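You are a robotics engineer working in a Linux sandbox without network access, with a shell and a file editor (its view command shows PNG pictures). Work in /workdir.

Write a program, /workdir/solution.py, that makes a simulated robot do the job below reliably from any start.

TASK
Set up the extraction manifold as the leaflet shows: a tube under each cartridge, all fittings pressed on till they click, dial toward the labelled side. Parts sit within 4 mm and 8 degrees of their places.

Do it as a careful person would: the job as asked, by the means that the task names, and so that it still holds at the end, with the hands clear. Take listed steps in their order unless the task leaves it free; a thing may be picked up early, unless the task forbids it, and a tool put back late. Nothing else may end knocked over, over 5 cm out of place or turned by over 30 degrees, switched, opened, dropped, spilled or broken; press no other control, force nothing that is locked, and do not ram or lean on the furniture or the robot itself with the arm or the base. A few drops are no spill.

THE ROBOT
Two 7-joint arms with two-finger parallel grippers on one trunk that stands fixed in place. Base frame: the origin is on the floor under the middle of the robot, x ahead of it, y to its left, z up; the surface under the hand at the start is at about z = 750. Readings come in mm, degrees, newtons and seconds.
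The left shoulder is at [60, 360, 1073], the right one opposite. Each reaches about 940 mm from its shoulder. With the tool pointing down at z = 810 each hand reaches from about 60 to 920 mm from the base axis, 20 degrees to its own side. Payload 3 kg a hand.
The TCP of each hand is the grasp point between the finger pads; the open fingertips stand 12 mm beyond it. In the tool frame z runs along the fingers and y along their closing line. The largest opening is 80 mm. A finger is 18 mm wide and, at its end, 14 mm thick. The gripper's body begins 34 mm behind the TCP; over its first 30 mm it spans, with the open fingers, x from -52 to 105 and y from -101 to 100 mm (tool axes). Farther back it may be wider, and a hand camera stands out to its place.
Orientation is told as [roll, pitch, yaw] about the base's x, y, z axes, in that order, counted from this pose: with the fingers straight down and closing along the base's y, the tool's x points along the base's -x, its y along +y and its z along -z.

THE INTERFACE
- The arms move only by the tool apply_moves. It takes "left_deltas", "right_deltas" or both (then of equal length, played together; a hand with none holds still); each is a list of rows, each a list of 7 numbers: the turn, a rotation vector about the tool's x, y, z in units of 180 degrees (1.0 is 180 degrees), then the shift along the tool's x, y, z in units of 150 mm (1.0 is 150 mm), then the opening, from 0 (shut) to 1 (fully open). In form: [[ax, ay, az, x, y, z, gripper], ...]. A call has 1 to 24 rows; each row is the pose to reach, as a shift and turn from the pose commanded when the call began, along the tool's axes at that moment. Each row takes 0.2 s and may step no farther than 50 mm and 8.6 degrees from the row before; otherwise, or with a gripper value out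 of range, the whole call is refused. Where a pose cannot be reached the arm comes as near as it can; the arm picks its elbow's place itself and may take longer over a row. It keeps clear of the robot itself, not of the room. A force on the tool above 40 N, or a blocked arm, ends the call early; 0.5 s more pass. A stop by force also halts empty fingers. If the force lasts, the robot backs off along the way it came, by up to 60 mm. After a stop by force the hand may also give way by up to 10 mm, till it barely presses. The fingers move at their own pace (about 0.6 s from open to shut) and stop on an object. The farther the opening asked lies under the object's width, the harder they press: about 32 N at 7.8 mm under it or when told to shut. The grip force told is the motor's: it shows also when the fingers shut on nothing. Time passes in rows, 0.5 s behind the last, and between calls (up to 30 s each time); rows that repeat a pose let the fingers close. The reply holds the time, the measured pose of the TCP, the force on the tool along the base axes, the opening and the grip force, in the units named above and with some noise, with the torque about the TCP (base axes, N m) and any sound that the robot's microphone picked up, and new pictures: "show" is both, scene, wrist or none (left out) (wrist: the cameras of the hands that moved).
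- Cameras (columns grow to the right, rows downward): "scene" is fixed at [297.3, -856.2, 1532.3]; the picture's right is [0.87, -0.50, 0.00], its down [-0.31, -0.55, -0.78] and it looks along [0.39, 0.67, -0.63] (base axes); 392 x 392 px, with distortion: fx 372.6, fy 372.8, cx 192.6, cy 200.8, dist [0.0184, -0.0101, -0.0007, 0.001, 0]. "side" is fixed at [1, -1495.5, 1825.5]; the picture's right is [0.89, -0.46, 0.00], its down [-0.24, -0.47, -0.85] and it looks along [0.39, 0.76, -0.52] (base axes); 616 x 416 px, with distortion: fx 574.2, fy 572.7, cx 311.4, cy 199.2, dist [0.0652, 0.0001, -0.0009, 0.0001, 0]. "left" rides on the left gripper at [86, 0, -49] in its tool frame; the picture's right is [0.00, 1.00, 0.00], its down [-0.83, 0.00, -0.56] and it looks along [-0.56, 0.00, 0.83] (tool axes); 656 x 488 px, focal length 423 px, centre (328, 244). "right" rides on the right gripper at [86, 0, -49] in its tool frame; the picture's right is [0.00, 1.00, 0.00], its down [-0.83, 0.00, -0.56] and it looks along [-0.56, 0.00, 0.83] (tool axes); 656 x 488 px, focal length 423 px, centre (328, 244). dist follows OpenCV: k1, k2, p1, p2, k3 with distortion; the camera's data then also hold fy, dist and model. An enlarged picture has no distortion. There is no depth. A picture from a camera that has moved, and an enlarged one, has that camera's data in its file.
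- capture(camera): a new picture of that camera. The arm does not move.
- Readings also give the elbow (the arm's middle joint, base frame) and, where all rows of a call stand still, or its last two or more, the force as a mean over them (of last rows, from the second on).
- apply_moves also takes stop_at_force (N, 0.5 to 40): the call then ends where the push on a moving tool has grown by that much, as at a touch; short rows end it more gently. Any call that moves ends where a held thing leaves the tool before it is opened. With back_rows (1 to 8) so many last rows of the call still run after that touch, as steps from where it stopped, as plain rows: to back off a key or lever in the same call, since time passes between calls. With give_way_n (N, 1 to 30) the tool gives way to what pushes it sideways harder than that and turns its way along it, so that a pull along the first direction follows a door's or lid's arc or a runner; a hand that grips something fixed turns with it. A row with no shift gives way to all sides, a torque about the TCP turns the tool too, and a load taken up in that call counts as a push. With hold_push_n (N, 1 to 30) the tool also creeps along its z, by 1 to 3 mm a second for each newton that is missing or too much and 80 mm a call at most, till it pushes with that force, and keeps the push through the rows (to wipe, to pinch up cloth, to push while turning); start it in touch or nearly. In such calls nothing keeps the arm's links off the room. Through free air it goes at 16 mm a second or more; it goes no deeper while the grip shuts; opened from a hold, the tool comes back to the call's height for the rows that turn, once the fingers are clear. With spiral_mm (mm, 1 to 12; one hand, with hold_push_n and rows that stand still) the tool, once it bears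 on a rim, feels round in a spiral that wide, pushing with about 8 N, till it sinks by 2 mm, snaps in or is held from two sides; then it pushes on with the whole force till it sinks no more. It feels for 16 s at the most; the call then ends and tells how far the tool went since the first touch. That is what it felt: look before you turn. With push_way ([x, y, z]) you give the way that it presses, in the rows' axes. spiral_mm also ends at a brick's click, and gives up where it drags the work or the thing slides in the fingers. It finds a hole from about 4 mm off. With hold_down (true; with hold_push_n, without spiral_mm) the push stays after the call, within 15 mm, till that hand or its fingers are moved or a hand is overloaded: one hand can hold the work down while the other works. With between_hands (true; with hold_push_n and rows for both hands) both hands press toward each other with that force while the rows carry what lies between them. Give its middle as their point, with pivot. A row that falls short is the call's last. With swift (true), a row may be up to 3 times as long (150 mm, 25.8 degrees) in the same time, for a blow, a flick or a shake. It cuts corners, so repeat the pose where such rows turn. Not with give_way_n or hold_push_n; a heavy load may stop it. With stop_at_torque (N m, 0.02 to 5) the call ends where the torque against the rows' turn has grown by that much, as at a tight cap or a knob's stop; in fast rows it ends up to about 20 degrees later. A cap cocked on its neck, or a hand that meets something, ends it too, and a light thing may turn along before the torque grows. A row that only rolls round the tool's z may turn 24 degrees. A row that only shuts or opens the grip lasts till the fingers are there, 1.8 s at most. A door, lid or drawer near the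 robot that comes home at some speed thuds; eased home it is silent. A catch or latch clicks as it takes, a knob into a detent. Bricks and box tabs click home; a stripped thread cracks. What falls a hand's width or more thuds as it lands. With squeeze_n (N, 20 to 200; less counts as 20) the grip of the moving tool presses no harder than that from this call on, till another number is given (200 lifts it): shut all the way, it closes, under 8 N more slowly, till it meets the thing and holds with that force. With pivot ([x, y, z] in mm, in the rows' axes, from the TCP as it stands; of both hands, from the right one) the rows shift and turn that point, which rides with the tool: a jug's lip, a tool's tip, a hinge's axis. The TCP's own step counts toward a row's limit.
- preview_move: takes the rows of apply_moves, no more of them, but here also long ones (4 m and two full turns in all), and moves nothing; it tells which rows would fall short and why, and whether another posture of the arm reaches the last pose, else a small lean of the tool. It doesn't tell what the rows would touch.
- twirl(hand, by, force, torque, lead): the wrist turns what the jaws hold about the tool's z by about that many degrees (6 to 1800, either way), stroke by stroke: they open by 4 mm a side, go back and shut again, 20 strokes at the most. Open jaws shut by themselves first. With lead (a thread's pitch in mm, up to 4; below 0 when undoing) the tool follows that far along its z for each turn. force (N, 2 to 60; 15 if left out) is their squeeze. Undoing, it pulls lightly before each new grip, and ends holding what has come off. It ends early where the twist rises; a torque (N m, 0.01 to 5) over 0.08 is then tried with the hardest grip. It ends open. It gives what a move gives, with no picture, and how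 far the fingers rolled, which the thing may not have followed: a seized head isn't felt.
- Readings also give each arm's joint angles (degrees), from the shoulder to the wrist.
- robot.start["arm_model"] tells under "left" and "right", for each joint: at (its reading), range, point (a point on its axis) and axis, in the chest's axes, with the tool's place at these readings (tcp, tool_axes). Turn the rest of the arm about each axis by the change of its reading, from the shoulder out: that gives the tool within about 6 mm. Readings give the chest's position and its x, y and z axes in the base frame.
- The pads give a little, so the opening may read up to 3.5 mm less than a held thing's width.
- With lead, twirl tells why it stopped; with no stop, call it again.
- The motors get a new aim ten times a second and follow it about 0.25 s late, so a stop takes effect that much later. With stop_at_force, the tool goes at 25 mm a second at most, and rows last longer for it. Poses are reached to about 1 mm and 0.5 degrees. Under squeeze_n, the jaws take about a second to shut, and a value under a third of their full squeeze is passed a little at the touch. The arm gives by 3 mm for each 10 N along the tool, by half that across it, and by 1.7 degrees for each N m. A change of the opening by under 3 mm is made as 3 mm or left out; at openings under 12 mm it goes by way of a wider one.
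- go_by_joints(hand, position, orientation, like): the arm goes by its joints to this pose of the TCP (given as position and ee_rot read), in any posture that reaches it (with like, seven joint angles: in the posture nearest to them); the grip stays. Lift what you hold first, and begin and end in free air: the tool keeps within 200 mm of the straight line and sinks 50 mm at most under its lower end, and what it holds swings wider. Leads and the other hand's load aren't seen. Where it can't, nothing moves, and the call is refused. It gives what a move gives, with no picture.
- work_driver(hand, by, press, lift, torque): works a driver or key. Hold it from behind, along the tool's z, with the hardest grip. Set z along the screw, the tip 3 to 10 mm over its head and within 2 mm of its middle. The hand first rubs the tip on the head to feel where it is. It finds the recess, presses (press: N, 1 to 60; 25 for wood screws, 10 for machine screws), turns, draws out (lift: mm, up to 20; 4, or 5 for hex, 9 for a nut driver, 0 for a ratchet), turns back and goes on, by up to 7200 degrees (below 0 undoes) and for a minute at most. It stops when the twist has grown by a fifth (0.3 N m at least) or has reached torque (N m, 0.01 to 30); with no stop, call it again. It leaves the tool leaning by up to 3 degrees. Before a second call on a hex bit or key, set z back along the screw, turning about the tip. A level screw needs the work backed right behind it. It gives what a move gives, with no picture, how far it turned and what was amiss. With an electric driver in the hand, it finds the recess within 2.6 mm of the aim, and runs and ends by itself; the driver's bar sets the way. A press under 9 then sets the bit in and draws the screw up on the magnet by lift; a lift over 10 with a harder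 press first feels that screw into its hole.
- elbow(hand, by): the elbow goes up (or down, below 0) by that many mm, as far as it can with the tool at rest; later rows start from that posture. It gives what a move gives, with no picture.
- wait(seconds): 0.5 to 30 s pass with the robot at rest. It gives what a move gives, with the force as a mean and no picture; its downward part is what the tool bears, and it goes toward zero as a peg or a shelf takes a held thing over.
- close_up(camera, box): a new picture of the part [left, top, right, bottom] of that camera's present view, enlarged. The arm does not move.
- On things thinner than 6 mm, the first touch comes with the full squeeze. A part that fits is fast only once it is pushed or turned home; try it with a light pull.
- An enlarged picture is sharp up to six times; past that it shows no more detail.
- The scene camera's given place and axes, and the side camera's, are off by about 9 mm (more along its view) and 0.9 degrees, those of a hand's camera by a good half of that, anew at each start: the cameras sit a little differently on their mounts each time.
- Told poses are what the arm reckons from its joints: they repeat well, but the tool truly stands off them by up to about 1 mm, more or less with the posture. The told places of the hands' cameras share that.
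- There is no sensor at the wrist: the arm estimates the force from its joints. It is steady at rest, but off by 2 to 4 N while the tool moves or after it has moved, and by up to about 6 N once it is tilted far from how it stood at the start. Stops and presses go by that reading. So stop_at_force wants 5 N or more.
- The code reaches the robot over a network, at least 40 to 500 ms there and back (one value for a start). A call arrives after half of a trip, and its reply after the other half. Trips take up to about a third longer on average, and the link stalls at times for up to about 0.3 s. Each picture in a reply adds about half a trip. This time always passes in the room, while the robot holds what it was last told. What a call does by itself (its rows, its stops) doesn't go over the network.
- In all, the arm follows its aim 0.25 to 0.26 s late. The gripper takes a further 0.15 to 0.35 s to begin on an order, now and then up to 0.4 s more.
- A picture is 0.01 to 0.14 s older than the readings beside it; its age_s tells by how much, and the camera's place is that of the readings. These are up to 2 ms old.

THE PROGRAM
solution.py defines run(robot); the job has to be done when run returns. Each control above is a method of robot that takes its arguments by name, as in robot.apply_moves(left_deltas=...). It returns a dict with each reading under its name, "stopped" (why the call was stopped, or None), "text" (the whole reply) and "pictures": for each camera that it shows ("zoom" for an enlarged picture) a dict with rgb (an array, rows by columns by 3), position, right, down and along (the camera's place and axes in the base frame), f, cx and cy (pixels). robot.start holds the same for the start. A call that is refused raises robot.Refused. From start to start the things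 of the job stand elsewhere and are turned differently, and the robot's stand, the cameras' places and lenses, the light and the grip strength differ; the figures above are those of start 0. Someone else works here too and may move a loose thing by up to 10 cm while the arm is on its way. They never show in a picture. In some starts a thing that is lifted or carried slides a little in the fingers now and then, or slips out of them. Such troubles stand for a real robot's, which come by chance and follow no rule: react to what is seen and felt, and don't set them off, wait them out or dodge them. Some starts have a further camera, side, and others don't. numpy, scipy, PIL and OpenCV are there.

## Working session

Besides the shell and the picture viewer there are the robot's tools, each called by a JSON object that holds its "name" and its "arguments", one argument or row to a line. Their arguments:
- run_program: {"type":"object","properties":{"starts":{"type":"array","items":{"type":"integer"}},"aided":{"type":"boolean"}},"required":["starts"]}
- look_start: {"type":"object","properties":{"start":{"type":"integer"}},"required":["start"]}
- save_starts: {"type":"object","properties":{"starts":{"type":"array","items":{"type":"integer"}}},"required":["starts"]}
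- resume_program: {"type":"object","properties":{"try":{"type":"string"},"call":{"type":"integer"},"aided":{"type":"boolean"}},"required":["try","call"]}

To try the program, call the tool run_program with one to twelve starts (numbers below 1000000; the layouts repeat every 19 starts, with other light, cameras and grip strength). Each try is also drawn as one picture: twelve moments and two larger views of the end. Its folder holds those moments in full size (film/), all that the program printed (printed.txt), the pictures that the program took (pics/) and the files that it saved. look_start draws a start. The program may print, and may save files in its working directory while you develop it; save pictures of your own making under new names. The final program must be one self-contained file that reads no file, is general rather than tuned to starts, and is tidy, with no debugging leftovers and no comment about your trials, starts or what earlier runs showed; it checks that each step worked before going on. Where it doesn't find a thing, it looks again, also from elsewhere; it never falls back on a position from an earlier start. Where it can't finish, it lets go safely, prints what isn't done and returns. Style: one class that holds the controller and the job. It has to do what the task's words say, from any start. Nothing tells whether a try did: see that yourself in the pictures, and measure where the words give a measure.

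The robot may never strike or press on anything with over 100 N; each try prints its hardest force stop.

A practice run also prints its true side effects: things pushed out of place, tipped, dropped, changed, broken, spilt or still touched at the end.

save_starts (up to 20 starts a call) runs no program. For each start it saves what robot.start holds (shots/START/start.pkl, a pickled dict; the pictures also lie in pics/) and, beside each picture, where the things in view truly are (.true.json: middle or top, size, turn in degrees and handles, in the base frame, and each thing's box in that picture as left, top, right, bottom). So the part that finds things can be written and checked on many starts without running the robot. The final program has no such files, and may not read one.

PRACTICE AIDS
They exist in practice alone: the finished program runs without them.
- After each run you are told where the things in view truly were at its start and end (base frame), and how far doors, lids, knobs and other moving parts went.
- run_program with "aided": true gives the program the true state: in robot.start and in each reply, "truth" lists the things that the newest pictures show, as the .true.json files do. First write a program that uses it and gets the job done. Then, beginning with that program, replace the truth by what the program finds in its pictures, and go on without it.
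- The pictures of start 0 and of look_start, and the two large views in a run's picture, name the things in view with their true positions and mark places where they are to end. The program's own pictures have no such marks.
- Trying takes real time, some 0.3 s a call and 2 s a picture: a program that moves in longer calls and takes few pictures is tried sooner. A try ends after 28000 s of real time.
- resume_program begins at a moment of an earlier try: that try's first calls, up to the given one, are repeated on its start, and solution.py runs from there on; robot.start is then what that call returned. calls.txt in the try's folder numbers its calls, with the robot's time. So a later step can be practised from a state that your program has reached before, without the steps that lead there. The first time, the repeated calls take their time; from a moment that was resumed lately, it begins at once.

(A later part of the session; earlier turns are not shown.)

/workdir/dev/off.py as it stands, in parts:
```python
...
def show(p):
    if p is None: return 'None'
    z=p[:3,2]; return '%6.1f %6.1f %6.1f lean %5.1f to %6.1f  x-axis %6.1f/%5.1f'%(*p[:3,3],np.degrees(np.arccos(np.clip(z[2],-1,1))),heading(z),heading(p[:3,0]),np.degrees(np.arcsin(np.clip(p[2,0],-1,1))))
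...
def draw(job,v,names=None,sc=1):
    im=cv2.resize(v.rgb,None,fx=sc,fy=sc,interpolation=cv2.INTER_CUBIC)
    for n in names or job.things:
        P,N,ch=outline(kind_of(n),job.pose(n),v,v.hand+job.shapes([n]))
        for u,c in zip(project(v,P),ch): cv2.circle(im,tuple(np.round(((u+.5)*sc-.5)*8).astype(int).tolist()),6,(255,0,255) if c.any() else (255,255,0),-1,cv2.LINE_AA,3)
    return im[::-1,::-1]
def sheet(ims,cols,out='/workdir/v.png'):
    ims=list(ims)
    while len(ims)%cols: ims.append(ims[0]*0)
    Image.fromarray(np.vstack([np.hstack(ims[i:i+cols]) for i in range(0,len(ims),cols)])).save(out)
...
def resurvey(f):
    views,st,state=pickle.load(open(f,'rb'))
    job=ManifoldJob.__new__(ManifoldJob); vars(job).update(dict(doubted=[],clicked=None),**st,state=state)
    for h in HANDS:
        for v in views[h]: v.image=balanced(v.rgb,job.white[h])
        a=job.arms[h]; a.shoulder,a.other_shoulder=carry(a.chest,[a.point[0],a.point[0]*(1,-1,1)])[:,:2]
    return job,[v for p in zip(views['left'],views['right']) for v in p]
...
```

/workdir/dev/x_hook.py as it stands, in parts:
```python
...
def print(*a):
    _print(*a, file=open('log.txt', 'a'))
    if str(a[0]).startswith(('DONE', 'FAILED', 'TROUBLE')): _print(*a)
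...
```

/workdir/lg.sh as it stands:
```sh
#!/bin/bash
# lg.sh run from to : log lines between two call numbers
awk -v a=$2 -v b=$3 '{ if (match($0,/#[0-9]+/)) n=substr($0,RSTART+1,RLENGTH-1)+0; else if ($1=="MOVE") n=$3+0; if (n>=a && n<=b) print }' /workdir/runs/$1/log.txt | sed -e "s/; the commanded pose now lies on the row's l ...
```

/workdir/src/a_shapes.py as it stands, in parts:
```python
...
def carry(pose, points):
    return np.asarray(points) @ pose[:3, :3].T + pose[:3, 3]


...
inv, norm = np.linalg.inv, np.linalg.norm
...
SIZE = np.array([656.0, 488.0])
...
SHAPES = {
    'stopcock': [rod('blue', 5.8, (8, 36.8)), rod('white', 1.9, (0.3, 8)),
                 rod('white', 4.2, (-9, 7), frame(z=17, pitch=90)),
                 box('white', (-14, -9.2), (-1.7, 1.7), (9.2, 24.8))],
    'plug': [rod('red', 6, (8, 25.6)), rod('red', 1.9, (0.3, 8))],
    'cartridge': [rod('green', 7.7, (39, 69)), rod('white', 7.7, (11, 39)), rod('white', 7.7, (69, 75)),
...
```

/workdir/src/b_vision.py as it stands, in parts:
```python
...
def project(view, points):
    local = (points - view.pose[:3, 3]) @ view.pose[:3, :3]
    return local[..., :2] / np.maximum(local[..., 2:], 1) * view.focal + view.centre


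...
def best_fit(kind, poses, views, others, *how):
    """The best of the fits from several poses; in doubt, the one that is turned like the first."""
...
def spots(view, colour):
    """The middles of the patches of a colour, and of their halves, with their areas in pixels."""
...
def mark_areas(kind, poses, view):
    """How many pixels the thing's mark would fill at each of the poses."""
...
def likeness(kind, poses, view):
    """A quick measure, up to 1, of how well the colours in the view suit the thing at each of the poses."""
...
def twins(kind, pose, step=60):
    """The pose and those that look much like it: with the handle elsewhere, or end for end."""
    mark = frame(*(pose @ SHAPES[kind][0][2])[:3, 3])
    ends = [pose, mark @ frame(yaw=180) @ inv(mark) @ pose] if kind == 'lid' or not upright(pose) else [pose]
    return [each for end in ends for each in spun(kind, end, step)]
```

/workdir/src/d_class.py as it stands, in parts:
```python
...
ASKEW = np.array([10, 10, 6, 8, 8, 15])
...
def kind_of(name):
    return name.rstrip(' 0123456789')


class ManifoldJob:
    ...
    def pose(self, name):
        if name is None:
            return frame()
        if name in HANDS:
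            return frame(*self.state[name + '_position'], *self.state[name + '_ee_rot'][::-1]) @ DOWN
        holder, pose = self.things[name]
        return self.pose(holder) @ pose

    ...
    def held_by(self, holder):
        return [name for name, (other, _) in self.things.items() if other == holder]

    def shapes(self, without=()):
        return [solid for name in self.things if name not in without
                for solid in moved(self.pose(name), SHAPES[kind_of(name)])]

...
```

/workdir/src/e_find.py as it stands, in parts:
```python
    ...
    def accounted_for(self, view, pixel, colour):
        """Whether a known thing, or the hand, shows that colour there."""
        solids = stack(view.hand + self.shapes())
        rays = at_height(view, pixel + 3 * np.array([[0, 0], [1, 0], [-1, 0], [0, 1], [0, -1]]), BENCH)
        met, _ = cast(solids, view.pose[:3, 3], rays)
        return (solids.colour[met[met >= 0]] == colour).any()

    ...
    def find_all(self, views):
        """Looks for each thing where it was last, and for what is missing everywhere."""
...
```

```bash
cd /workdir && export OMP_NUM_THREADS=1 && W=170 ./lg.sh 031_start211 275 358 | grep -E "MOVE|found|TROUBLE|fit" | head -30;  W=170 ./lg.sh 031_start211 530 600 | grep -E "MOVE|found|TROUBLE|fit" | head; ls runs/031_start211/survey*; cat > n10.py <<'E'
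exec(open('/workdir/dev/off.py').read())
job,views=resurvey(sys.argv[1]); job.find_all(views)
for n in job.things:
    if job.things[n][0] in (None,'rack'): print(n,show(inv(job.pose('rack'))@job.pose(n)))
sheet([cv2.resize(draw(job,views[int(k)],[n for n in job.things if kind_of(n) in (sys.argv[2],)]),(656,488)) for k in sys.argv[3:]],2)
E
python n10.py $(ls runs/031_start211/survey* | tail -1) stopcock 0 1 2 3 4 6
```

```text
 found {'tube': 5, 'cartridge': 5, 'stopcock': 5, 'plug': 1, 'gauge': 1, 'rack': 1, 'tank': 1, 'lid': 1, 'carrier': 1}
MOVE call 292 t499 step 9: stopcock 1 left 95/51>-15/-39 to rack [0. 0. 5.] cost 1.8 
 fit v299 stopcock 0.81 d[-0.4 -2.2 -0. ] r[-0.1 3.1 -0.3]
 fit v309 stopcock 0.74 d[-0.3 -0.1 -1.1] r[0.1 1.3 4. ]
 fit v309 rack 0.54 d[-0.9 -0.7 -0.3] r[-0. 0. -0.]
 fit v311 stopcock 0.82 d[-1.2 0.1 0.3] r[ 0. 1. -0.5]
 fit v311 rack 0.54 d[-0.8 -0.7 -0.3] r[-0. 0. -0.]
 fit v316 stopcock 0.86 d[-1.1 -0.4 0.1] r[-0.1 -0.1 -1.3]
MOVE call 316 t536 step 9: stopcock 1 right -1/-0>118/-0 to lid [ 0. 25. 20.] cost 0.4 
 fit v321 stopcock 0.86 d[ 0.3 -0.9 0.9] r[ 0.1 -0. -0.1]
 fit v333 stopcock 0.82 d[-0.1 -0. -0.2] r[0. 0.1 0.3]
 fit v333 lid 0.84 d[-0.7 0.8 0.1] r[ 0. -0. 0.]
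 fit v335 stopcock 0.84 d[-0.3 0.1 0.6] r[0.3 0.3 0.1]
 fit v335 lid 0.85 d[-0.7 0.7 0.2] r[ 0. -0. 0.]
 fit v339 stopcock 0.86 d[ 0.4 -0.5 0.7] r[ 0.2 -0.5 2.4]
MOVE call 339 t578 step 10: stopcock 2 left 60/20>-1/20 to rack [-79.9 112.4 6. ] cost 4.2 
 fit v342 stopcock 0.83 d[-0.6 -1.2 -0. ] r[ 2.5 -1.5 -0.5]
 fit v350 stopcock 0.52 d[ -0.4 -44.6 -0. ] r[-175.4 1.8 39.9]
MOVE call 350 t603 step 10: stopcock 2 left 89/51>-12/-39 to rack [0. 0. 5.] cost 1.5 
 fit v354 stopcock 0.50 d[ 1.2 -1.3 -0. ] r[ 0.1 1.1 -0.1]
 found {'tube': 5, 'cartridge': 5, 'stopcock': 4, 'plug': 1, 'gauge': 1, 'rack': 1, 'tank': 1, 'lid': 1, 'carrier': 1}
TROUBLE step 11 call 531 no stopcock is to be seen
 found {'tube': 5, 'cartridge': 5, 'stopcock': 5, 'plug': 1, 'gauge': 1, 'rack': 1, 'tank': 1, 'lid': 1, 'carrier': 1}
MOVE call 549 t979 step 11: stopcock 3 right 161/52>18/-36 to rack [0. 0. 5.] cost 2.1 
 fit v553 stopcock 0.83 d[ 0.2 0.9 -0. ] r[ 7.2 -2.3 1.7]
 fit v564 stopcock 0.77 d[-0.1 -0. -0.5] r[-0.2 0.5 -7.8]
MOVE call 564 t1004 step 11: stopcock 3 right 18/-36>100/-36 to lid [ 0. -53. 20.] cost 0.2 
 fit v572 stopcock 0.75 d[ 0.1 0.1 -0.9] r[-0.6 -0.2 -1. ]
 fit v572 lid 0.75 d[0.6 0.9 0.3] r[ 0. -0. 0.]
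 fit v574 stopcock 0.80 d[-0. -0.4 0.8] r[0.1 0.3 0.2]
runs/031_start211/survey0289.pkl
runs/031_start211/survey0418.pkl
runs/031_start211/survey0474.pkl
runs/031_start211/survey0492.pkl
runs/031_start211/survey0510.pkl
runs/031_start211/survey0528.pkl
runs/031_start211/survey0546.pkl
rack   -0.0    0.0   -0.0 lean   0.0 to  179.3  x-axis   -0.0/ -0.0
tank  112.3 -220.8    0.3 lean   0.0 to  176.2  x-axis   -1.5/  0.0
cartridge 1   69.0   41.7    3.6 lean   0.6 to -163.7  x-axis    0.3/  0.6
cartridge 2   69.1   83.8    3.6 lean   0.7 to -169.5  x-axis    0.6/  0.7
cartridge 3   68.9  125.2    3.6 lean   0.5 to  162.3  x-axis    0.0/  0.5
cartridge 4 -117.6 -100.0    7.2 lean  87.6 to   -6.5  x-axis   -3.9/-87.6
cartridge 5  -40.9  -54.9    6.5 lean  87.0 to -174.0  x-axis -173.8/-87.0
plug 1  -65.3 -171.0    5.8 lean  89.6 to -142.9  x-axis -140.0/-89.6
gauge 1  134.0    1.4   33.8 lean   0.3 to  117.4  x-axis   -0.8/  0.1
stopcock 3  106.1 -209.1  137.2 lean  88.4 to  161.8  x-axis   71.7/  3.8
```

View /workdir/v.png

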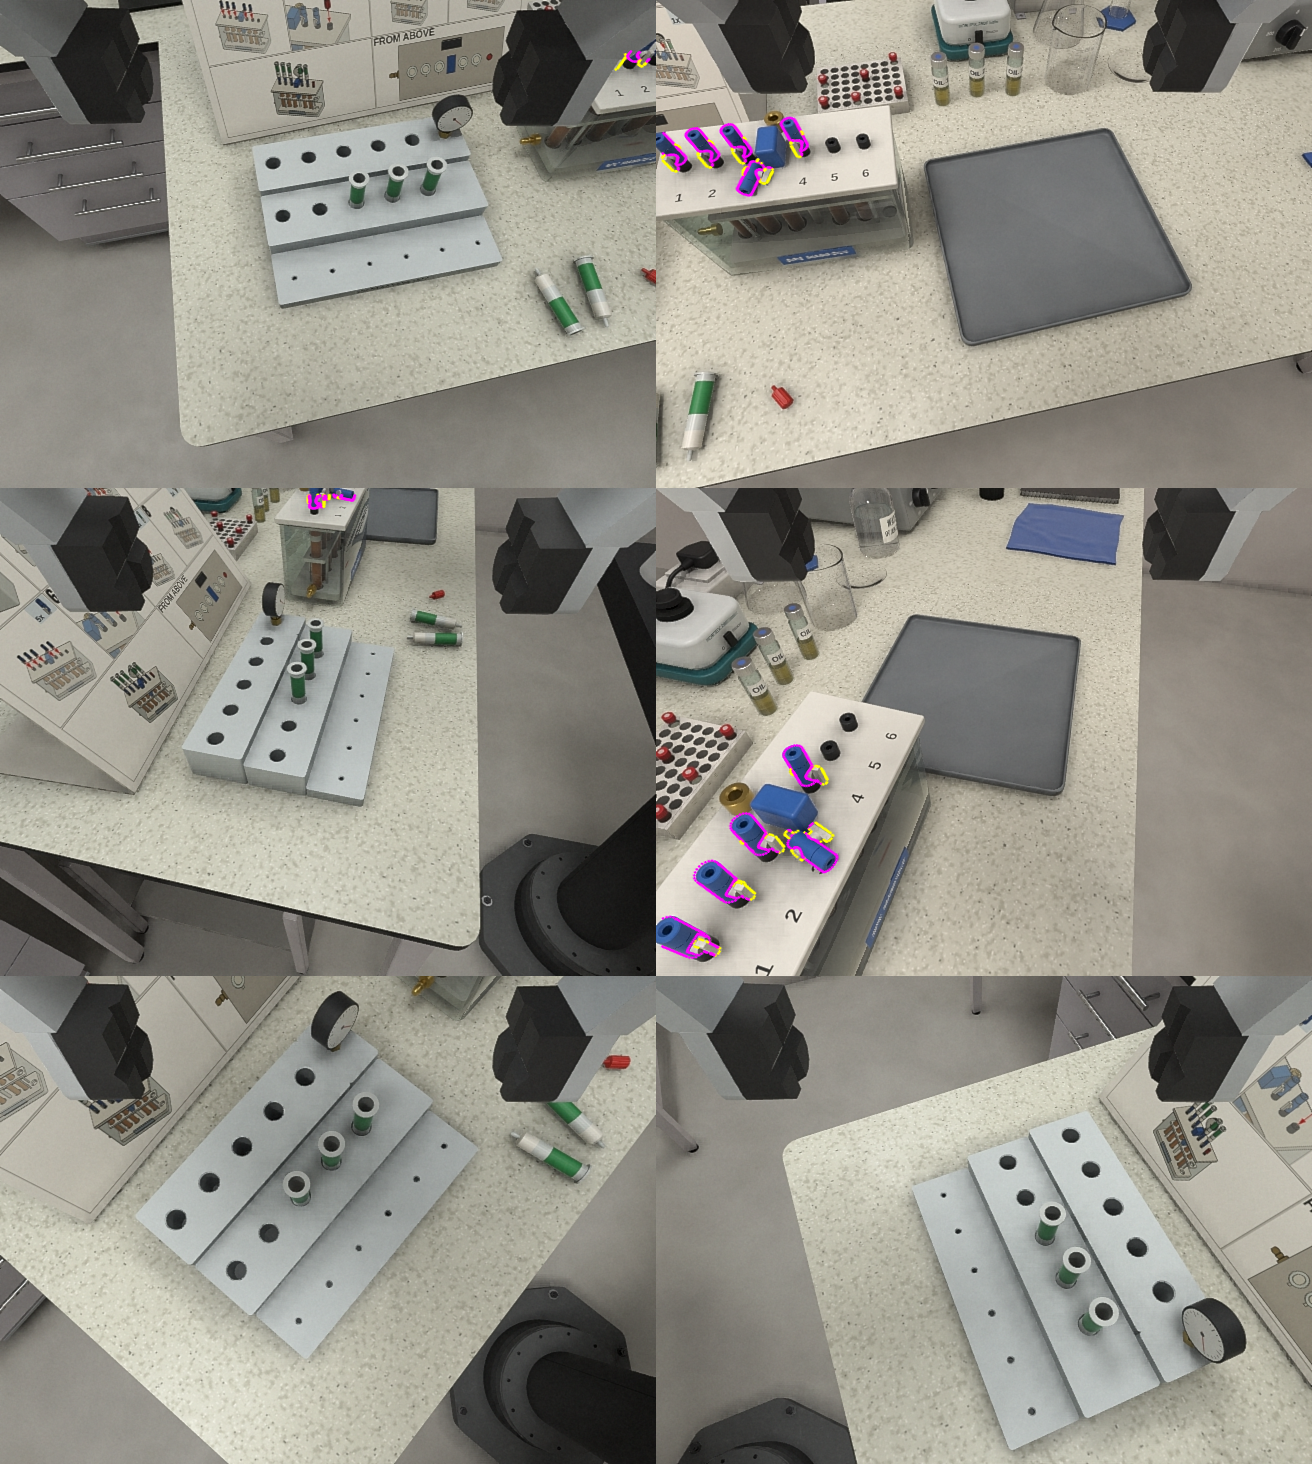

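```bash
cd /workdir && export OMP_NUM_THREADS=1 && cat src/b_vision.py | sed -n 1,319p
```

```text
# ---------------------------------------------------------------- pictures

def project(view, points):
    local = (points - view.pose[:3, 3]) @ view.pose[:3, :3]
    return local[..., :2] / np.maximum(local[..., 2:], 1) * view.focal + view.centre


def at_height(view, pixels, z):
    """Where the rays through the pixels meet the level z."""
    flat = (np.asarray(pixels, float) - view.centre) / view.focal
    rays = np.concatenate([flat, np.ones_like(flat[..., :1])], -1) @ view.pose[:3, :3].T
    return view.pose[:3, 3] + rays * (z - view.pose[2, 3]) / rays[..., 2:]


def inside(view, pixels, margin=3):
    return ((pixels > margin) & (pixels < np.array(view.rgb.shape[1::-1]) - 1 - margin)).all(-1)


def sample(image, pixels):
    return cv2.remap(image, pixels.astype(np.float32), None, cv2.INTER_LINEAR, borderMode=cv2.BORDER_REPLICATE)


def balanced(rgb, white):
    """The picture without the camera's cast and exposure."""
    image = cv2.GaussianBlur(rgb.astype(np.float32), (0, 0), 0.7) / np.float32(white)
    return image / np.percentile(image[::4, ::4], 70)


def tints(colours):
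    """Blueness, greenness and brightness."""
    red, green, blue = np.moveaxis(colours, -1, 0)
    total = red + green + blue + 0.15
    return np.stack([(blue - red) / total, (green - (red + blue) / 2) / total, 0.15 * np.log(total / 3.15)], -1)


def speckle_matches(views, search, step):
    """Pixels of the same bench speckles in each pair of views."""
    half, size = int(14 / step), int(700 / step)
    corner = np.mean([at_height(view, view.centre, BENCH) for view in views], 0) - [350, 350, 0]
    grid = corner + step * np.dstack([*np.indices((size, size)), np.zeros((size, size))])
    maps = []
    for view in views:
        pixels = project(view, grid)
        fingers = (pixels[..., 1] > 360) & (np.abs(pixels[..., 0] - view.centre[0]) > 140)
        grey = np.log(sample(view.rgb, pixels).astype(np.float32).mean(2) + 5)
        detail = cv2.GaussianBlur(grey, (0, 0), 0.9 / step) - cv2.GaussianBlur(grey, (0, 0), 3.5 / step)
        seen = cv2.erode((inside(view, pixels) & ~fingers).astype(np.uint8), np.ones((2 * half + 7,) * 2))
        maps.append((np.clip(detail, -0.08, 0.08), seen))
    matches, wide = [], half + search
    for (first, (one, seen)), (second, (other, also_seen)) in itertools.combinations(zip(views, maps), 2):
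        pairs = []
        for i, j in itertools.product(range(wide, size - wide - 1, 2 * half), repeat=2):
            patch = one[i - half:i + half + 1, j - half:j + half + 1]
            if not (seen[i, j] and also_seen[i, j]) or np.mean(np.abs(patch) > 0.079) > 0.08:
                continue
            score = cv2.matchTemplate(other[i - wide:i + wide + 1, j - wide:j + wide + 1], patch, cv2.TM_CCOEFF_NORMED)
            k, m = np.unravel_index(score.argmax(), score.shape)
            if score[k, m] > 0.55 and 0 < min(k, m) and max(k, m) < 2 * search:
                shift = [k + summit(*score[k - 1:k + 2, m]) - search, m + summit(*score[k, m - 1:m + 2]) - search, 0]
                pairs.append([project(first, grid[i, j]), project(second, grid[i, j] + step * np.array(shift))])
        if len(pairs) > 4:
            matches.append((first, second, np.array(pairs)))
    return matches


def summit(before, peak, after):
    return np.clip((after - before) / (2 * (2 * peak - before - after) + 1e-9), -0.5, 0.5)


def pad_edges(views, mount, widest):
    """Points on the straight edges of the open pads (tool frame), and their pixels and pixel normals."""
    marks = np.array([[(6.75, y, 11.3), (0.61, 0, 0.79)] for y in np.arange(43, 48.5)]
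                     + [[(9, 49, z), (0.55, 0.84, 0)] for z in range(-3, 9, 2)])
    points, outward = np.vstack([marks, marks * [1, -1, 1]]).transpose(1, 0, 2)
    steady = SimpleNamespace(pose=CAMERA @ mount, focal=views[0].focal, centre=views[0].centre,
                             image=np.mean([view.image for view in views], 0))
    change, seen = np.tile(-TINTS[NAMES.index('dark')], (len(points), 1)), points
    for reach in (widest, 1):
        shifts, clear, _ = edge_shifts(steady, seen, outward, change, reach)
        seen = seen + shifts[:, None] * outward
    pixels = project(steady, seen)
    kept = (clear > 0.15) & inside(views[0], pixels, 5)
    return points[kept], pixels[kept], unit(project(steady, seen + outward) - pixels)[kept]


def camera_mount(views):
    """How the camera truly sits on its hand: all views must agree on the bench's speckles and on the pads.

    The pads' span tells its depth best, but is not believed where the speckles tell a quite different one.
    """
    def misses(error, any_span):
        for view in views:
            view.pose = view.told @ twist(error)
        apart = [at_height(first, pairs[:, 0], BENCH) - at_height(second, pairs[:, 1], BENCH)
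                 for first, second, pairs in matches]
        on_hand = SimpleNamespace(pose=CAMERA @ twist(error), focal=views[0].focal, centre=views[0].centre)
        spread = points * [1, 1 + any_span * error[6] / 100, 1]
        beside = np.repeat(((project(on_hand, spread) - pixels) * normals).sum(1), 40)
        return np.concatenate([each[:, :2].ravel() for each in apart] + [beside, error / [10, 10, 10, 1, 1, 1, 10]])

    def solve(scale=0.7, any_span=False):
        found = least_squares(misses, error, loss='cauchy', f_scale=scale, args=(any_span,)).x
        misses(found, any_span)
        return found

    error, (points, pixels, normals) = np.zeros(7), (np.zeros((0, size)) for size in (3, 2, 2))
    for search, step, scales in ((26, 1.0, (6, 3, 1.5, 0.7)), (10, 1.0, (3, 1.5)), (5, 0.7, (1.5, 0.7))):
        matches = speckle_matches(views, search, step)
        for scale in scales:
            error = solve(scale)
        points, pixels, normals = pad_edges(views, twist(error), 2 + 0.7 * scales[0])
    return twist(solve(any_span=abs(solve(any_span=True)[2] - solve()[2]) > 2.5))


@functools.lru_cache(maxsize=None)
def edge_points(kind):
    """Rows of point, direction, rod radius and solid along all the edges that a shape can show."""
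    rows = []
    for index, (colour, is_rod, pose, half) in enumerate(SHAPES[kind]):
        if NAMES[colour] == 'glass':
            continue
        step, marks = max(1.0, half.max() / 12), []
        for axis in (2,) if is_rod else range(3):
            along = np.eye(3)[axis]
            count = int(2 * (half[axis] - 0.7) / step)
            spots = (np.arange(count) - (count - 1) / 2) * step
            if is_rod:
                marks += [(spot * along, along, side * half[0]) for spot in spots for side in (-1, 1)]
            else:
                corners = [half * np.roll([0, a, b], axis) for a, b in itertools.product((-1, 1), repeat=2)]
                marks += [(corner + spot * along, along, 0) for spot in spots for corner in corners]
        if is_rod:
            for angle in np.linspace(0, 2 * np.pi, int(np.clip(4 * half[0], 12, 40)), endpoint=False):
                marks += [(half * [np.cos(angle), np.sin(angle), side], [-np.sin(angle), np.cos(angle), 0], 0)
                          for side in (-1, 1)]
        rows += [[*carry(pose, point), *pose[:3, :3] @ way, radius, index] for point, way, radius in marks]
    if kind == 'stopcock':  # where the white barrel comes out of the body
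        round_barrel = np.linspace(0, 2 * np.pi, 28, endpoint=False)
        y, z = 4.15 * np.cos(round_barrel), 17 + 4.15 * np.sin(round_barrel)
        for side in (-1, 1):
            seam = np.c_[side * np.sqrt(5.8 ** 2 - y ** 2), y, z]
            rows += np.c_[seam, unit(np.gradient(seam, axis=0)), np.zeros((len(seam), 2))].tolist()
    return np.array(rows)


def outline(kind, pose, view, others):
    """The edges that the thing shows in the view: points, their normals, and the change of tint across them."""
    eye, rows = view.pose[:3, 3], edge_points(kind)
    points, way, radius, own = carry(pose, rows[:, :3]), rows[:, 3:6] @ pose[:3, :3].T, rows[:, 6:7], rows[:, 7]
    toward = eye - points - way * ((eye - points) * way).sum(1, keepdims=True)
    lean = np.clip(radius / (norm(toward, axis=1, keepdims=True) + 1e-9), -1, 1)
    points = points + radius * (lean * unit(toward) + np.sqrt(1 - lean ** 2) * np.cross(way, unit(toward)))
    shown = inside(view, project(view, points), 6) & (np.abs((unit(points - eye) * way).sum(1)) < 0.98)
    points, way, own = points[shown], way[shown], own[shown]
    normals = unit(np.cross(way, points - eye))
    solids = stack(moved(pose, SHAPES[kind]) + others)
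    (before, near), (after, far) = (cast(solids, eye, points + side * 0.35 * normals) for side in (-1, 1))
    colours = np.append(solids.colour, NAMES.index('bench'))
    behind = np.where(before == own, far, near) - norm(points - eye, axis=1)
    kept = ((before == own) != (after == own)) & (behind > -2) & ((colours[before] != colours[after]) | (behind > 4))
    return points[kept], normals[kept], (TINTS[colours[after]] - TINTS[colours[before]])[kept]


def edge_shifts(view, points, normals, change, reach):
    """How far along its normal each edge truly lies, how clear it is there, and its pixel's size."""
    pixel = norm(points - view.pose[:3, 3], axis=1) / view.focal
    step = np.maximum(reach / 8, 0.6 * pixel)
    shifts = np.arange(-12, 13) * step[:, None]
    profile = sample(view.image, project(view, points[:, None] + shifts[..., None] * normals[:, None]))
    mean = profile.mean(1, keepdims=True)
    evenly = 10 * tints(mean + (profile - mean) / 10)  # linear in the colours, so that blur doesn't shift an edge
    slope = 3.76 * ndimage.gaussian_filter1d(evenly, 1.5, axis=1, order=1, mode='nearest')
    size = (change ** 2).sum(1, keepdims=True)
    clear = np.where(size > 0, np.einsum('nkc,nc->nk', slope, change) / (size + 1e-9), np.abs(slope[..., 2]) / 0.04)
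    away = shifts / np.maximum(reach, 1.5 * pixel)[:, None]
    rank = np.where(np.abs(away) <= 1, clear * (1 - 0.4 * away ** 2), -9)
    row, best = np.arange(len(points)), rank.argmax(1)
    before, peak, after = (clear[row, best + k] for k in (-1, 0, 1))
    clearness = np.clip(peak, 0, 1) * (peak >= np.maximum(before, after))
    return shifts[row, best] + step * summit(before, peak, after), clearness, pixel


def in_the_way(kind, pose, view, others):
    """Those other solids that may hide the thing or lie behind it."""
    if not others:
        return []
    eye, solids, points = view.pose[:3, 3], stack(others), carry(pose, edge_points(kind)[::5, :3])
    rays = unit(points - eye)
    spread = norm(np.cross(rays[:, None], solids.middle - eye), axis=2).min(0)
    return list(itertools.compress(others, spread < norm(solids.half, axis=1) + 10))


def dial_proof(pose, view, others):
    """Up to 1 where the gauge's face in sight is as light or as dark as it should be; down to -1 where not."""
    eye = view.pose[:3, 3]
    facing = unit(carry(pose, (0, 0, 45)) - eye) @ pose[:3, 0]
    points = carry(pose, [(-9 * np.sign(facing), y, 45 + z) for y, z in itertools.product((-10, -5, 5, 10), repeat=2)])
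    unhidden = cast(stack(view.hand + others), eye, points)[1] > norm(points - eye, axis=1)
    shown = inside(view, project(view, points)) & unhidden
    light = sample(view.image, project(view, points)[None])[0].mean(1)
    return facing * np.mean(np.clip((light - 0.52) / 0.2, -1, 1) * shown)


def fit(kind, pose, views, others, slack, reaches=(4, 2, 1.2, 1.2), axes=None):
    """Moves the shape onto its edges in the views; gives its pose and the share of edges that it met.

    `slack` is how far it may shift along and turn about `axes` (if left out: level ones at its mark, x along
    a lying thing); a seventh number is how far it may spin about its pivot, as a stopcock always may.
    The gauge is faced about if its dial is on the other side.
    """
    pivot, slack = PIVOTS.get(kind, frame()), np.r_[slack, 30 * (kind == 'stopcock')][:7]
    if axes is None:
        axes = frame(*(pose @ SHAPES[kind][0][2])[:3, 3], heading(pose[:3, 2]))
    hiding = [in_the_way(kind, pose, view, view.hand + others) for view in views]
    first, step, stiff = inv(axes) @ pose, np.zeros(7), np.diag(1 / np.maximum(slack, 1e-4) ** 2)
    for reach in reaches:
        if kind == 'gauge' and sum(dial_proof(pose, view, solids) for view, solids in zip(views, hiding)) < -0.15:
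            first, pose, step[6] = first @ frame(yaw=180), pose @ frame(yaw=180), -step[6]
        found = []
        for view, solids in zip(views, hiding):
            points, normals, change = outline(kind, pose, view, solids)
            if len(points):
                found.append((points, normals, change.any(1), *edge_shifts(view, points, normals, change, reach)))
        if sum(len(each[0]) for each in found) < 15:
            return pose, 0.0
        points, normals, coloured, shifts, clear, pixel = map(np.concatenate, zip(*found))
        spin = np.cross(points - (pose @ pivot)[:3, 3], normals) @ (pose @ pivot)[:3, 2]
        points, normals = carry(inv(axes), points) - step[:3], normals @ axes[:3, :3]
        lever, worth = np.c_[normals, np.radians(np.c_[np.cross(points, normals), spin])], np.where(coloured, 1, 0.3)
        weight = worth * np.minimum(clear / 0.4, 1) ** 2 / (0.12 + 0.5 * pixel) ** 2
        weight *= min(1, 5 * len(found) / worth.sum())
        scale, change = np.maximum(reach / 3, 0.7 * pixel), np.zeros(7)
        for wider in (3, 1.5, 1, 1):
            robust = weight / (1 + ((shifts - lever @ change) / (wider * scale)) ** 2) ** 2
            change = np.linalg.solve(lever.T * robust @ lever + stiff, lever.T * robust @ shifts - stiff @ step)
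        step += change
        pose = axes @ twist(step) @ first @ pivot @ frame(yaw=step[6]) @ inv(pivot)
    leeway = np.maximum(reach / 2.5 + 0.3, 1.3 * pixel)
    met = np.minimum(clear / 0.3, 1) * np.exp(-((shifts - lever @ change) / leeway) ** 2)
    return pose, float(met @ worth / (worth.sum() + 8))


def faint_proof(kind, pose, view, others):
    """How many more of the faint edges of a stopcock's handle, or of a cartridge's ends, are there than are wanting."""
    points, normals, change = outline(kind, pose, view, in_the_way(kind, pose, view, view.hand + others))
    faint = norm(carry(inv(pose), points)[:, :2], axis=1) > 6.3 if kind == 'stopcock' else ~change.any(1)
    if not faint.any():
        return 0
    shifts, clear, _ = edge_shifts(view, points[faint], normals[faint], change[faint], 1)
    return (np.minimum(clear / 0.3, 1) * np.exp(-(shifts / 0.8) ** 2) - 0.45).sum()


def best_fit(kind, poses, views, others, *how):
    """The best of the fits from several poses; in doubt, the one that is turned like the first."""
    def merit(each):
        faint = kind in ('stopcock', 'cartridge')
        proofs = [faint_proof(kind, each[0], view, others) for view in views] if faint else 0
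        return each[1] + np.mean(proofs) / 100 - gap(each[0], poses[0])[1] / 9000

    fits = [fit(kind, pose, views, others, *how) for pose in poses]
    return max(fits, key=merit) if len(fits) > 1 else fits[0]


def spots(view, colour):
    """The middles of the patches of a colour, and of their halves, with their areas in pixels."""
    tint, wanted = tints(view.image)[..., :2], np.float32(TINTS[NAMES.index(colour), :2])
    along, across = np.moveaxis(tint @ np.array([wanted, [-wanted[1], wanted[0]]]).T, -1, 0)
    mask = (along > 0.42 * wanted @ wanted) & (np.abs(across) < 0.45 * along)
    mask = cv2.morphologyEx(mask.astype(np.uint8), cv2.MORPH_OPEN, np.ones((2, 2)))
    labels, _ = ndimage.label(cv2.morphologyEx(mask, cv2.MORPH_CLOSE, np.ones((3, 3))))
    for pixels in ndimage.value_indices(labels, ignore_value=0).values():
        pixels = np.array(pixels[::-1], float).T
        if len(pixels) >= 25:
            offsets = pixels - pixels.mean(0)
            side = offsets @ np.linalg.eigh(offsets.T @ offsets)[1][:, 1] > 0
            yield from ((part.mean(0), len(part)) for part in (pixels, pixels[side], pixels[~side]))


def mark_areas(kind, poses, view):
    """How many pixels the thing's mark would fill at each of the poses."""
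    _, is_rod, place, half = SHAPES[kind][0]
    sight = (inv(poses @ place) @ view.pose[:, 3])[:, :3]
    facing = np.abs(unit(sight))
    if is_rod:
        area = np.pi * half[0] ** 2 * facing[:, 2] + 4 * half[0] * half[2] * norm(facing[:, :2], axis=1)
    else:
        area = 4 * facing @ (half.prod() / half)
    return area * (view.focal / norm(sight, axis=1)) ** 2


@functools.lru_cache(maxsize=None)
def core_points(kind):
    """Points inside a shape's solids, and the tints that they should show."""
    shape = [solid for solid in SHAPES[kind] if NAMES[solid[0]] != 'glass']
    points = [carry(pose, np.outer((-0.75, -0.25, 0.25, 0.75), half * ((0, 0, 1) if is_rod else 1)))
              for _, is_rod, pose, half in shape]
    return np.vstack(points), np.repeat(TINTS[[solid[0] for solid in shape]], 4, 0)


def likeness(kind, poses, view):
    """A quick measure, up to 1, of how well the colours in the view suit the thing at each of the poses."""
    points, wanted = core_points(kind)
    pixels = project(view, points @ poses[:, :3, :3].transpose(0, 2, 1) + poses[:, None, :3, 3])
    apart = norm(tints(sample(view.image, pixels)) - wanted, axis=2)
    worth = np.where(wanted.any(1), 1, 0.3)
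    return (np.maximum(0, 1 - apart / 0.22) * inside(view, pixels)) @ worth / worth.sum()


def spun(kind, pose, step=60):
    """The pose and, for a stopcock, those with its handle elsewhere."""
    return [pose @ frame(yaw=spin) for spin in range(0, 360, step if kind == 'stopcock' else 360)]


def twins(kind, pose, step=60):
    """The pose and those that look much like it: with the handle elsewhere, or end for end."""
    mark = frame(*(pose @ SHAPES[kind][0][2])[:3, 3])
    ends = [pose, mark @ frame(yaw=180) @ inv(mark) @ pose] if kind == 'lid' or not upright(pose) else [pose]
    return [each for end in ends for each in spun(kind, end, step)]
```

```bash
cd /workdir && export OMP_NUM_THREADS=1 && cat > n11.py <<'E'
exec(open('/workdir/dev/off.py').read())
job,views=resurvey('runs/031_start211/survey0546.pkl'); job.find_all(views); T=job.pose('stopcock 3'); L=job.pose('lid')
ims=[]
for f in ('0418','0474','0492','0510','0528'):
    job,views=resurvey(f'runs/031_start211/survey{f}.pkl')
    print(f,[ (n,show(inv(job.pose('rack'))@job.pose(n))[:40]) for n in job.held_by(None) if 'stopcock' in n])
    job.find_all(views)
    P=job.pose('lid')@inv(L)@T
    print('  fit',best_fit('stopcock',twins('stopcock',P,180),views,job.shapes(),ASKEW,(5,3,1.5))[1])
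    for k,v in enumerate(views):
        px=project(v,carry(P,[(0,0,22)]))[0]
        if (px>0).all() and (px<SIZE).all():
            sp=[(np.round(p-px),a,round(a/mark_areas('stopcock',P[None],v)[0],2),job.accounted_for(v,p,SHAPES['stopcock'][0][0])) for p,a in spots(v,'blue') if norm(p-px)<25]
            print('  view',k,np.round(px),'like %.2f'%likeness('stopcock',P[None],v)[0],sp)
            x,y=np.clip(px.astype(int),(60,60),SIZE.astype(int)-60); ims.append(cv2.resize(np.ascontiguousarray(v.rgb[y-60:y+60,x-60:x+60][::-1,::-1]),(300,300),interpolation=cv2.INTER_CUBIC))
sheet(ims,5)
E
python n11.py
```

```text
0418 [('stopcock 3', '  58.3 -854.7    6.1 lean  90.1 to    1.')]
  fit 0.6667469755742267
  view 1 [522. 370.] like 0.50 [(array([-16.,  16.]), 1240, np.float64(4.87), np.True_), (array([-3.,  7.]), 538, np.float64(2.11), np.False_)]
  view 3 [597.  96.] like 0.56 [(array([2., 6.]), 1664, np.float64(2.29), np.False_)]
  view 5 [402. 419.] like 0.65 [(array([-10.,  10.]), 1389, np.float64(2.32), np.False_)]
  view 7 [321. 407.] like 0.46 [(array([-17.,  15.]), 1445, np.float64(6.63), np.True_), (array([-22.,   3.]), 878, np.float64(4.03), np.True_)]
0474 []
  fit 0.6915112706445428
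  view 1 [558. 347.] like 0.62 [(array([-0., 17.]), 1080, np.float64(3.37), np.False_)]
  view 3 [548.  84.] like 0.60 [(array([ 2., 10.]), 2031, np.float64(2.2), np.False_)]
  view 5 [488. 348.] like 0.62 [(array([-6.,  9.]), 1572, np.float64(1.9), np.False_)]
  view 7 [316. 429.] like 0.55 []
0492 []
  fit 0.6350364368540108
  view 1 [562. 310.] like 0.60 [(array([-5.,  9.]), 837, np.float64(2.52), np.False_)]
  view 2 [312. 483.] like 0.35 [(array([-2.,  1.]), 103, np.float64(0.85), np.False_), (array([-5.,  0.]), 53, np.float64(0.44), np.False_), (array([1., 1.]), 50, np.float64(0.41), np.False_)]
  view 3 [497. 125.] like 0.60 [(array([3., 9.]), 1427, np.float64(1.91), np.False_)]
  view 5 [480. 212.] like 0.63 [(array([2., 9.]), 1278, np.float64(1.6), np.False_)]
  view 7 [322. 439.] like 0.54 [(array([-12.,  22.]), 1014, np.float64(3.18), np.False_)]
0510 []
  fit 0.689100426089887
  view 1 [523. 370.] like 0.60 [(array([-7.,  9.]), 725, np.float64(2.84), np.False_)]
  view 3 [594.  98.] like 0.55 [(array([1., 7.]), 1725, np.float64(2.37), np.False_)]
  view 5 [404. 418.] like 0.63 [(array([-11.,  21.]), 1927, np.float64(3.2), np.False_)]
  view 7 [321. 408.] like 0.52 [(array([-17.,  16.]), 1426, np.float64(6.51), np.True_), (array([-21.,   4.]), 875, np.float64(3.99), np.True_)]
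0528 []
  fit 0.7359888194205276
  view 1 [562. 349.] like 0.61 [(array([ 0., 17.]), 1070, np.float64(3.3), np.False_)]
  view 3 [550.  87.] like 0.60 [(array([2., 9.]), 2039, np.float64(2.21), np.False_)]
  view 5 [490. 347.] like 0.62 [(array([-6.,  9.]), 1578, np.float64(1.91), np.False_)]
  view 7 [316. 427.] like 0.53 [(array([-25.,   3.]), 1152, np.float64(4.16), np.True_)]
```

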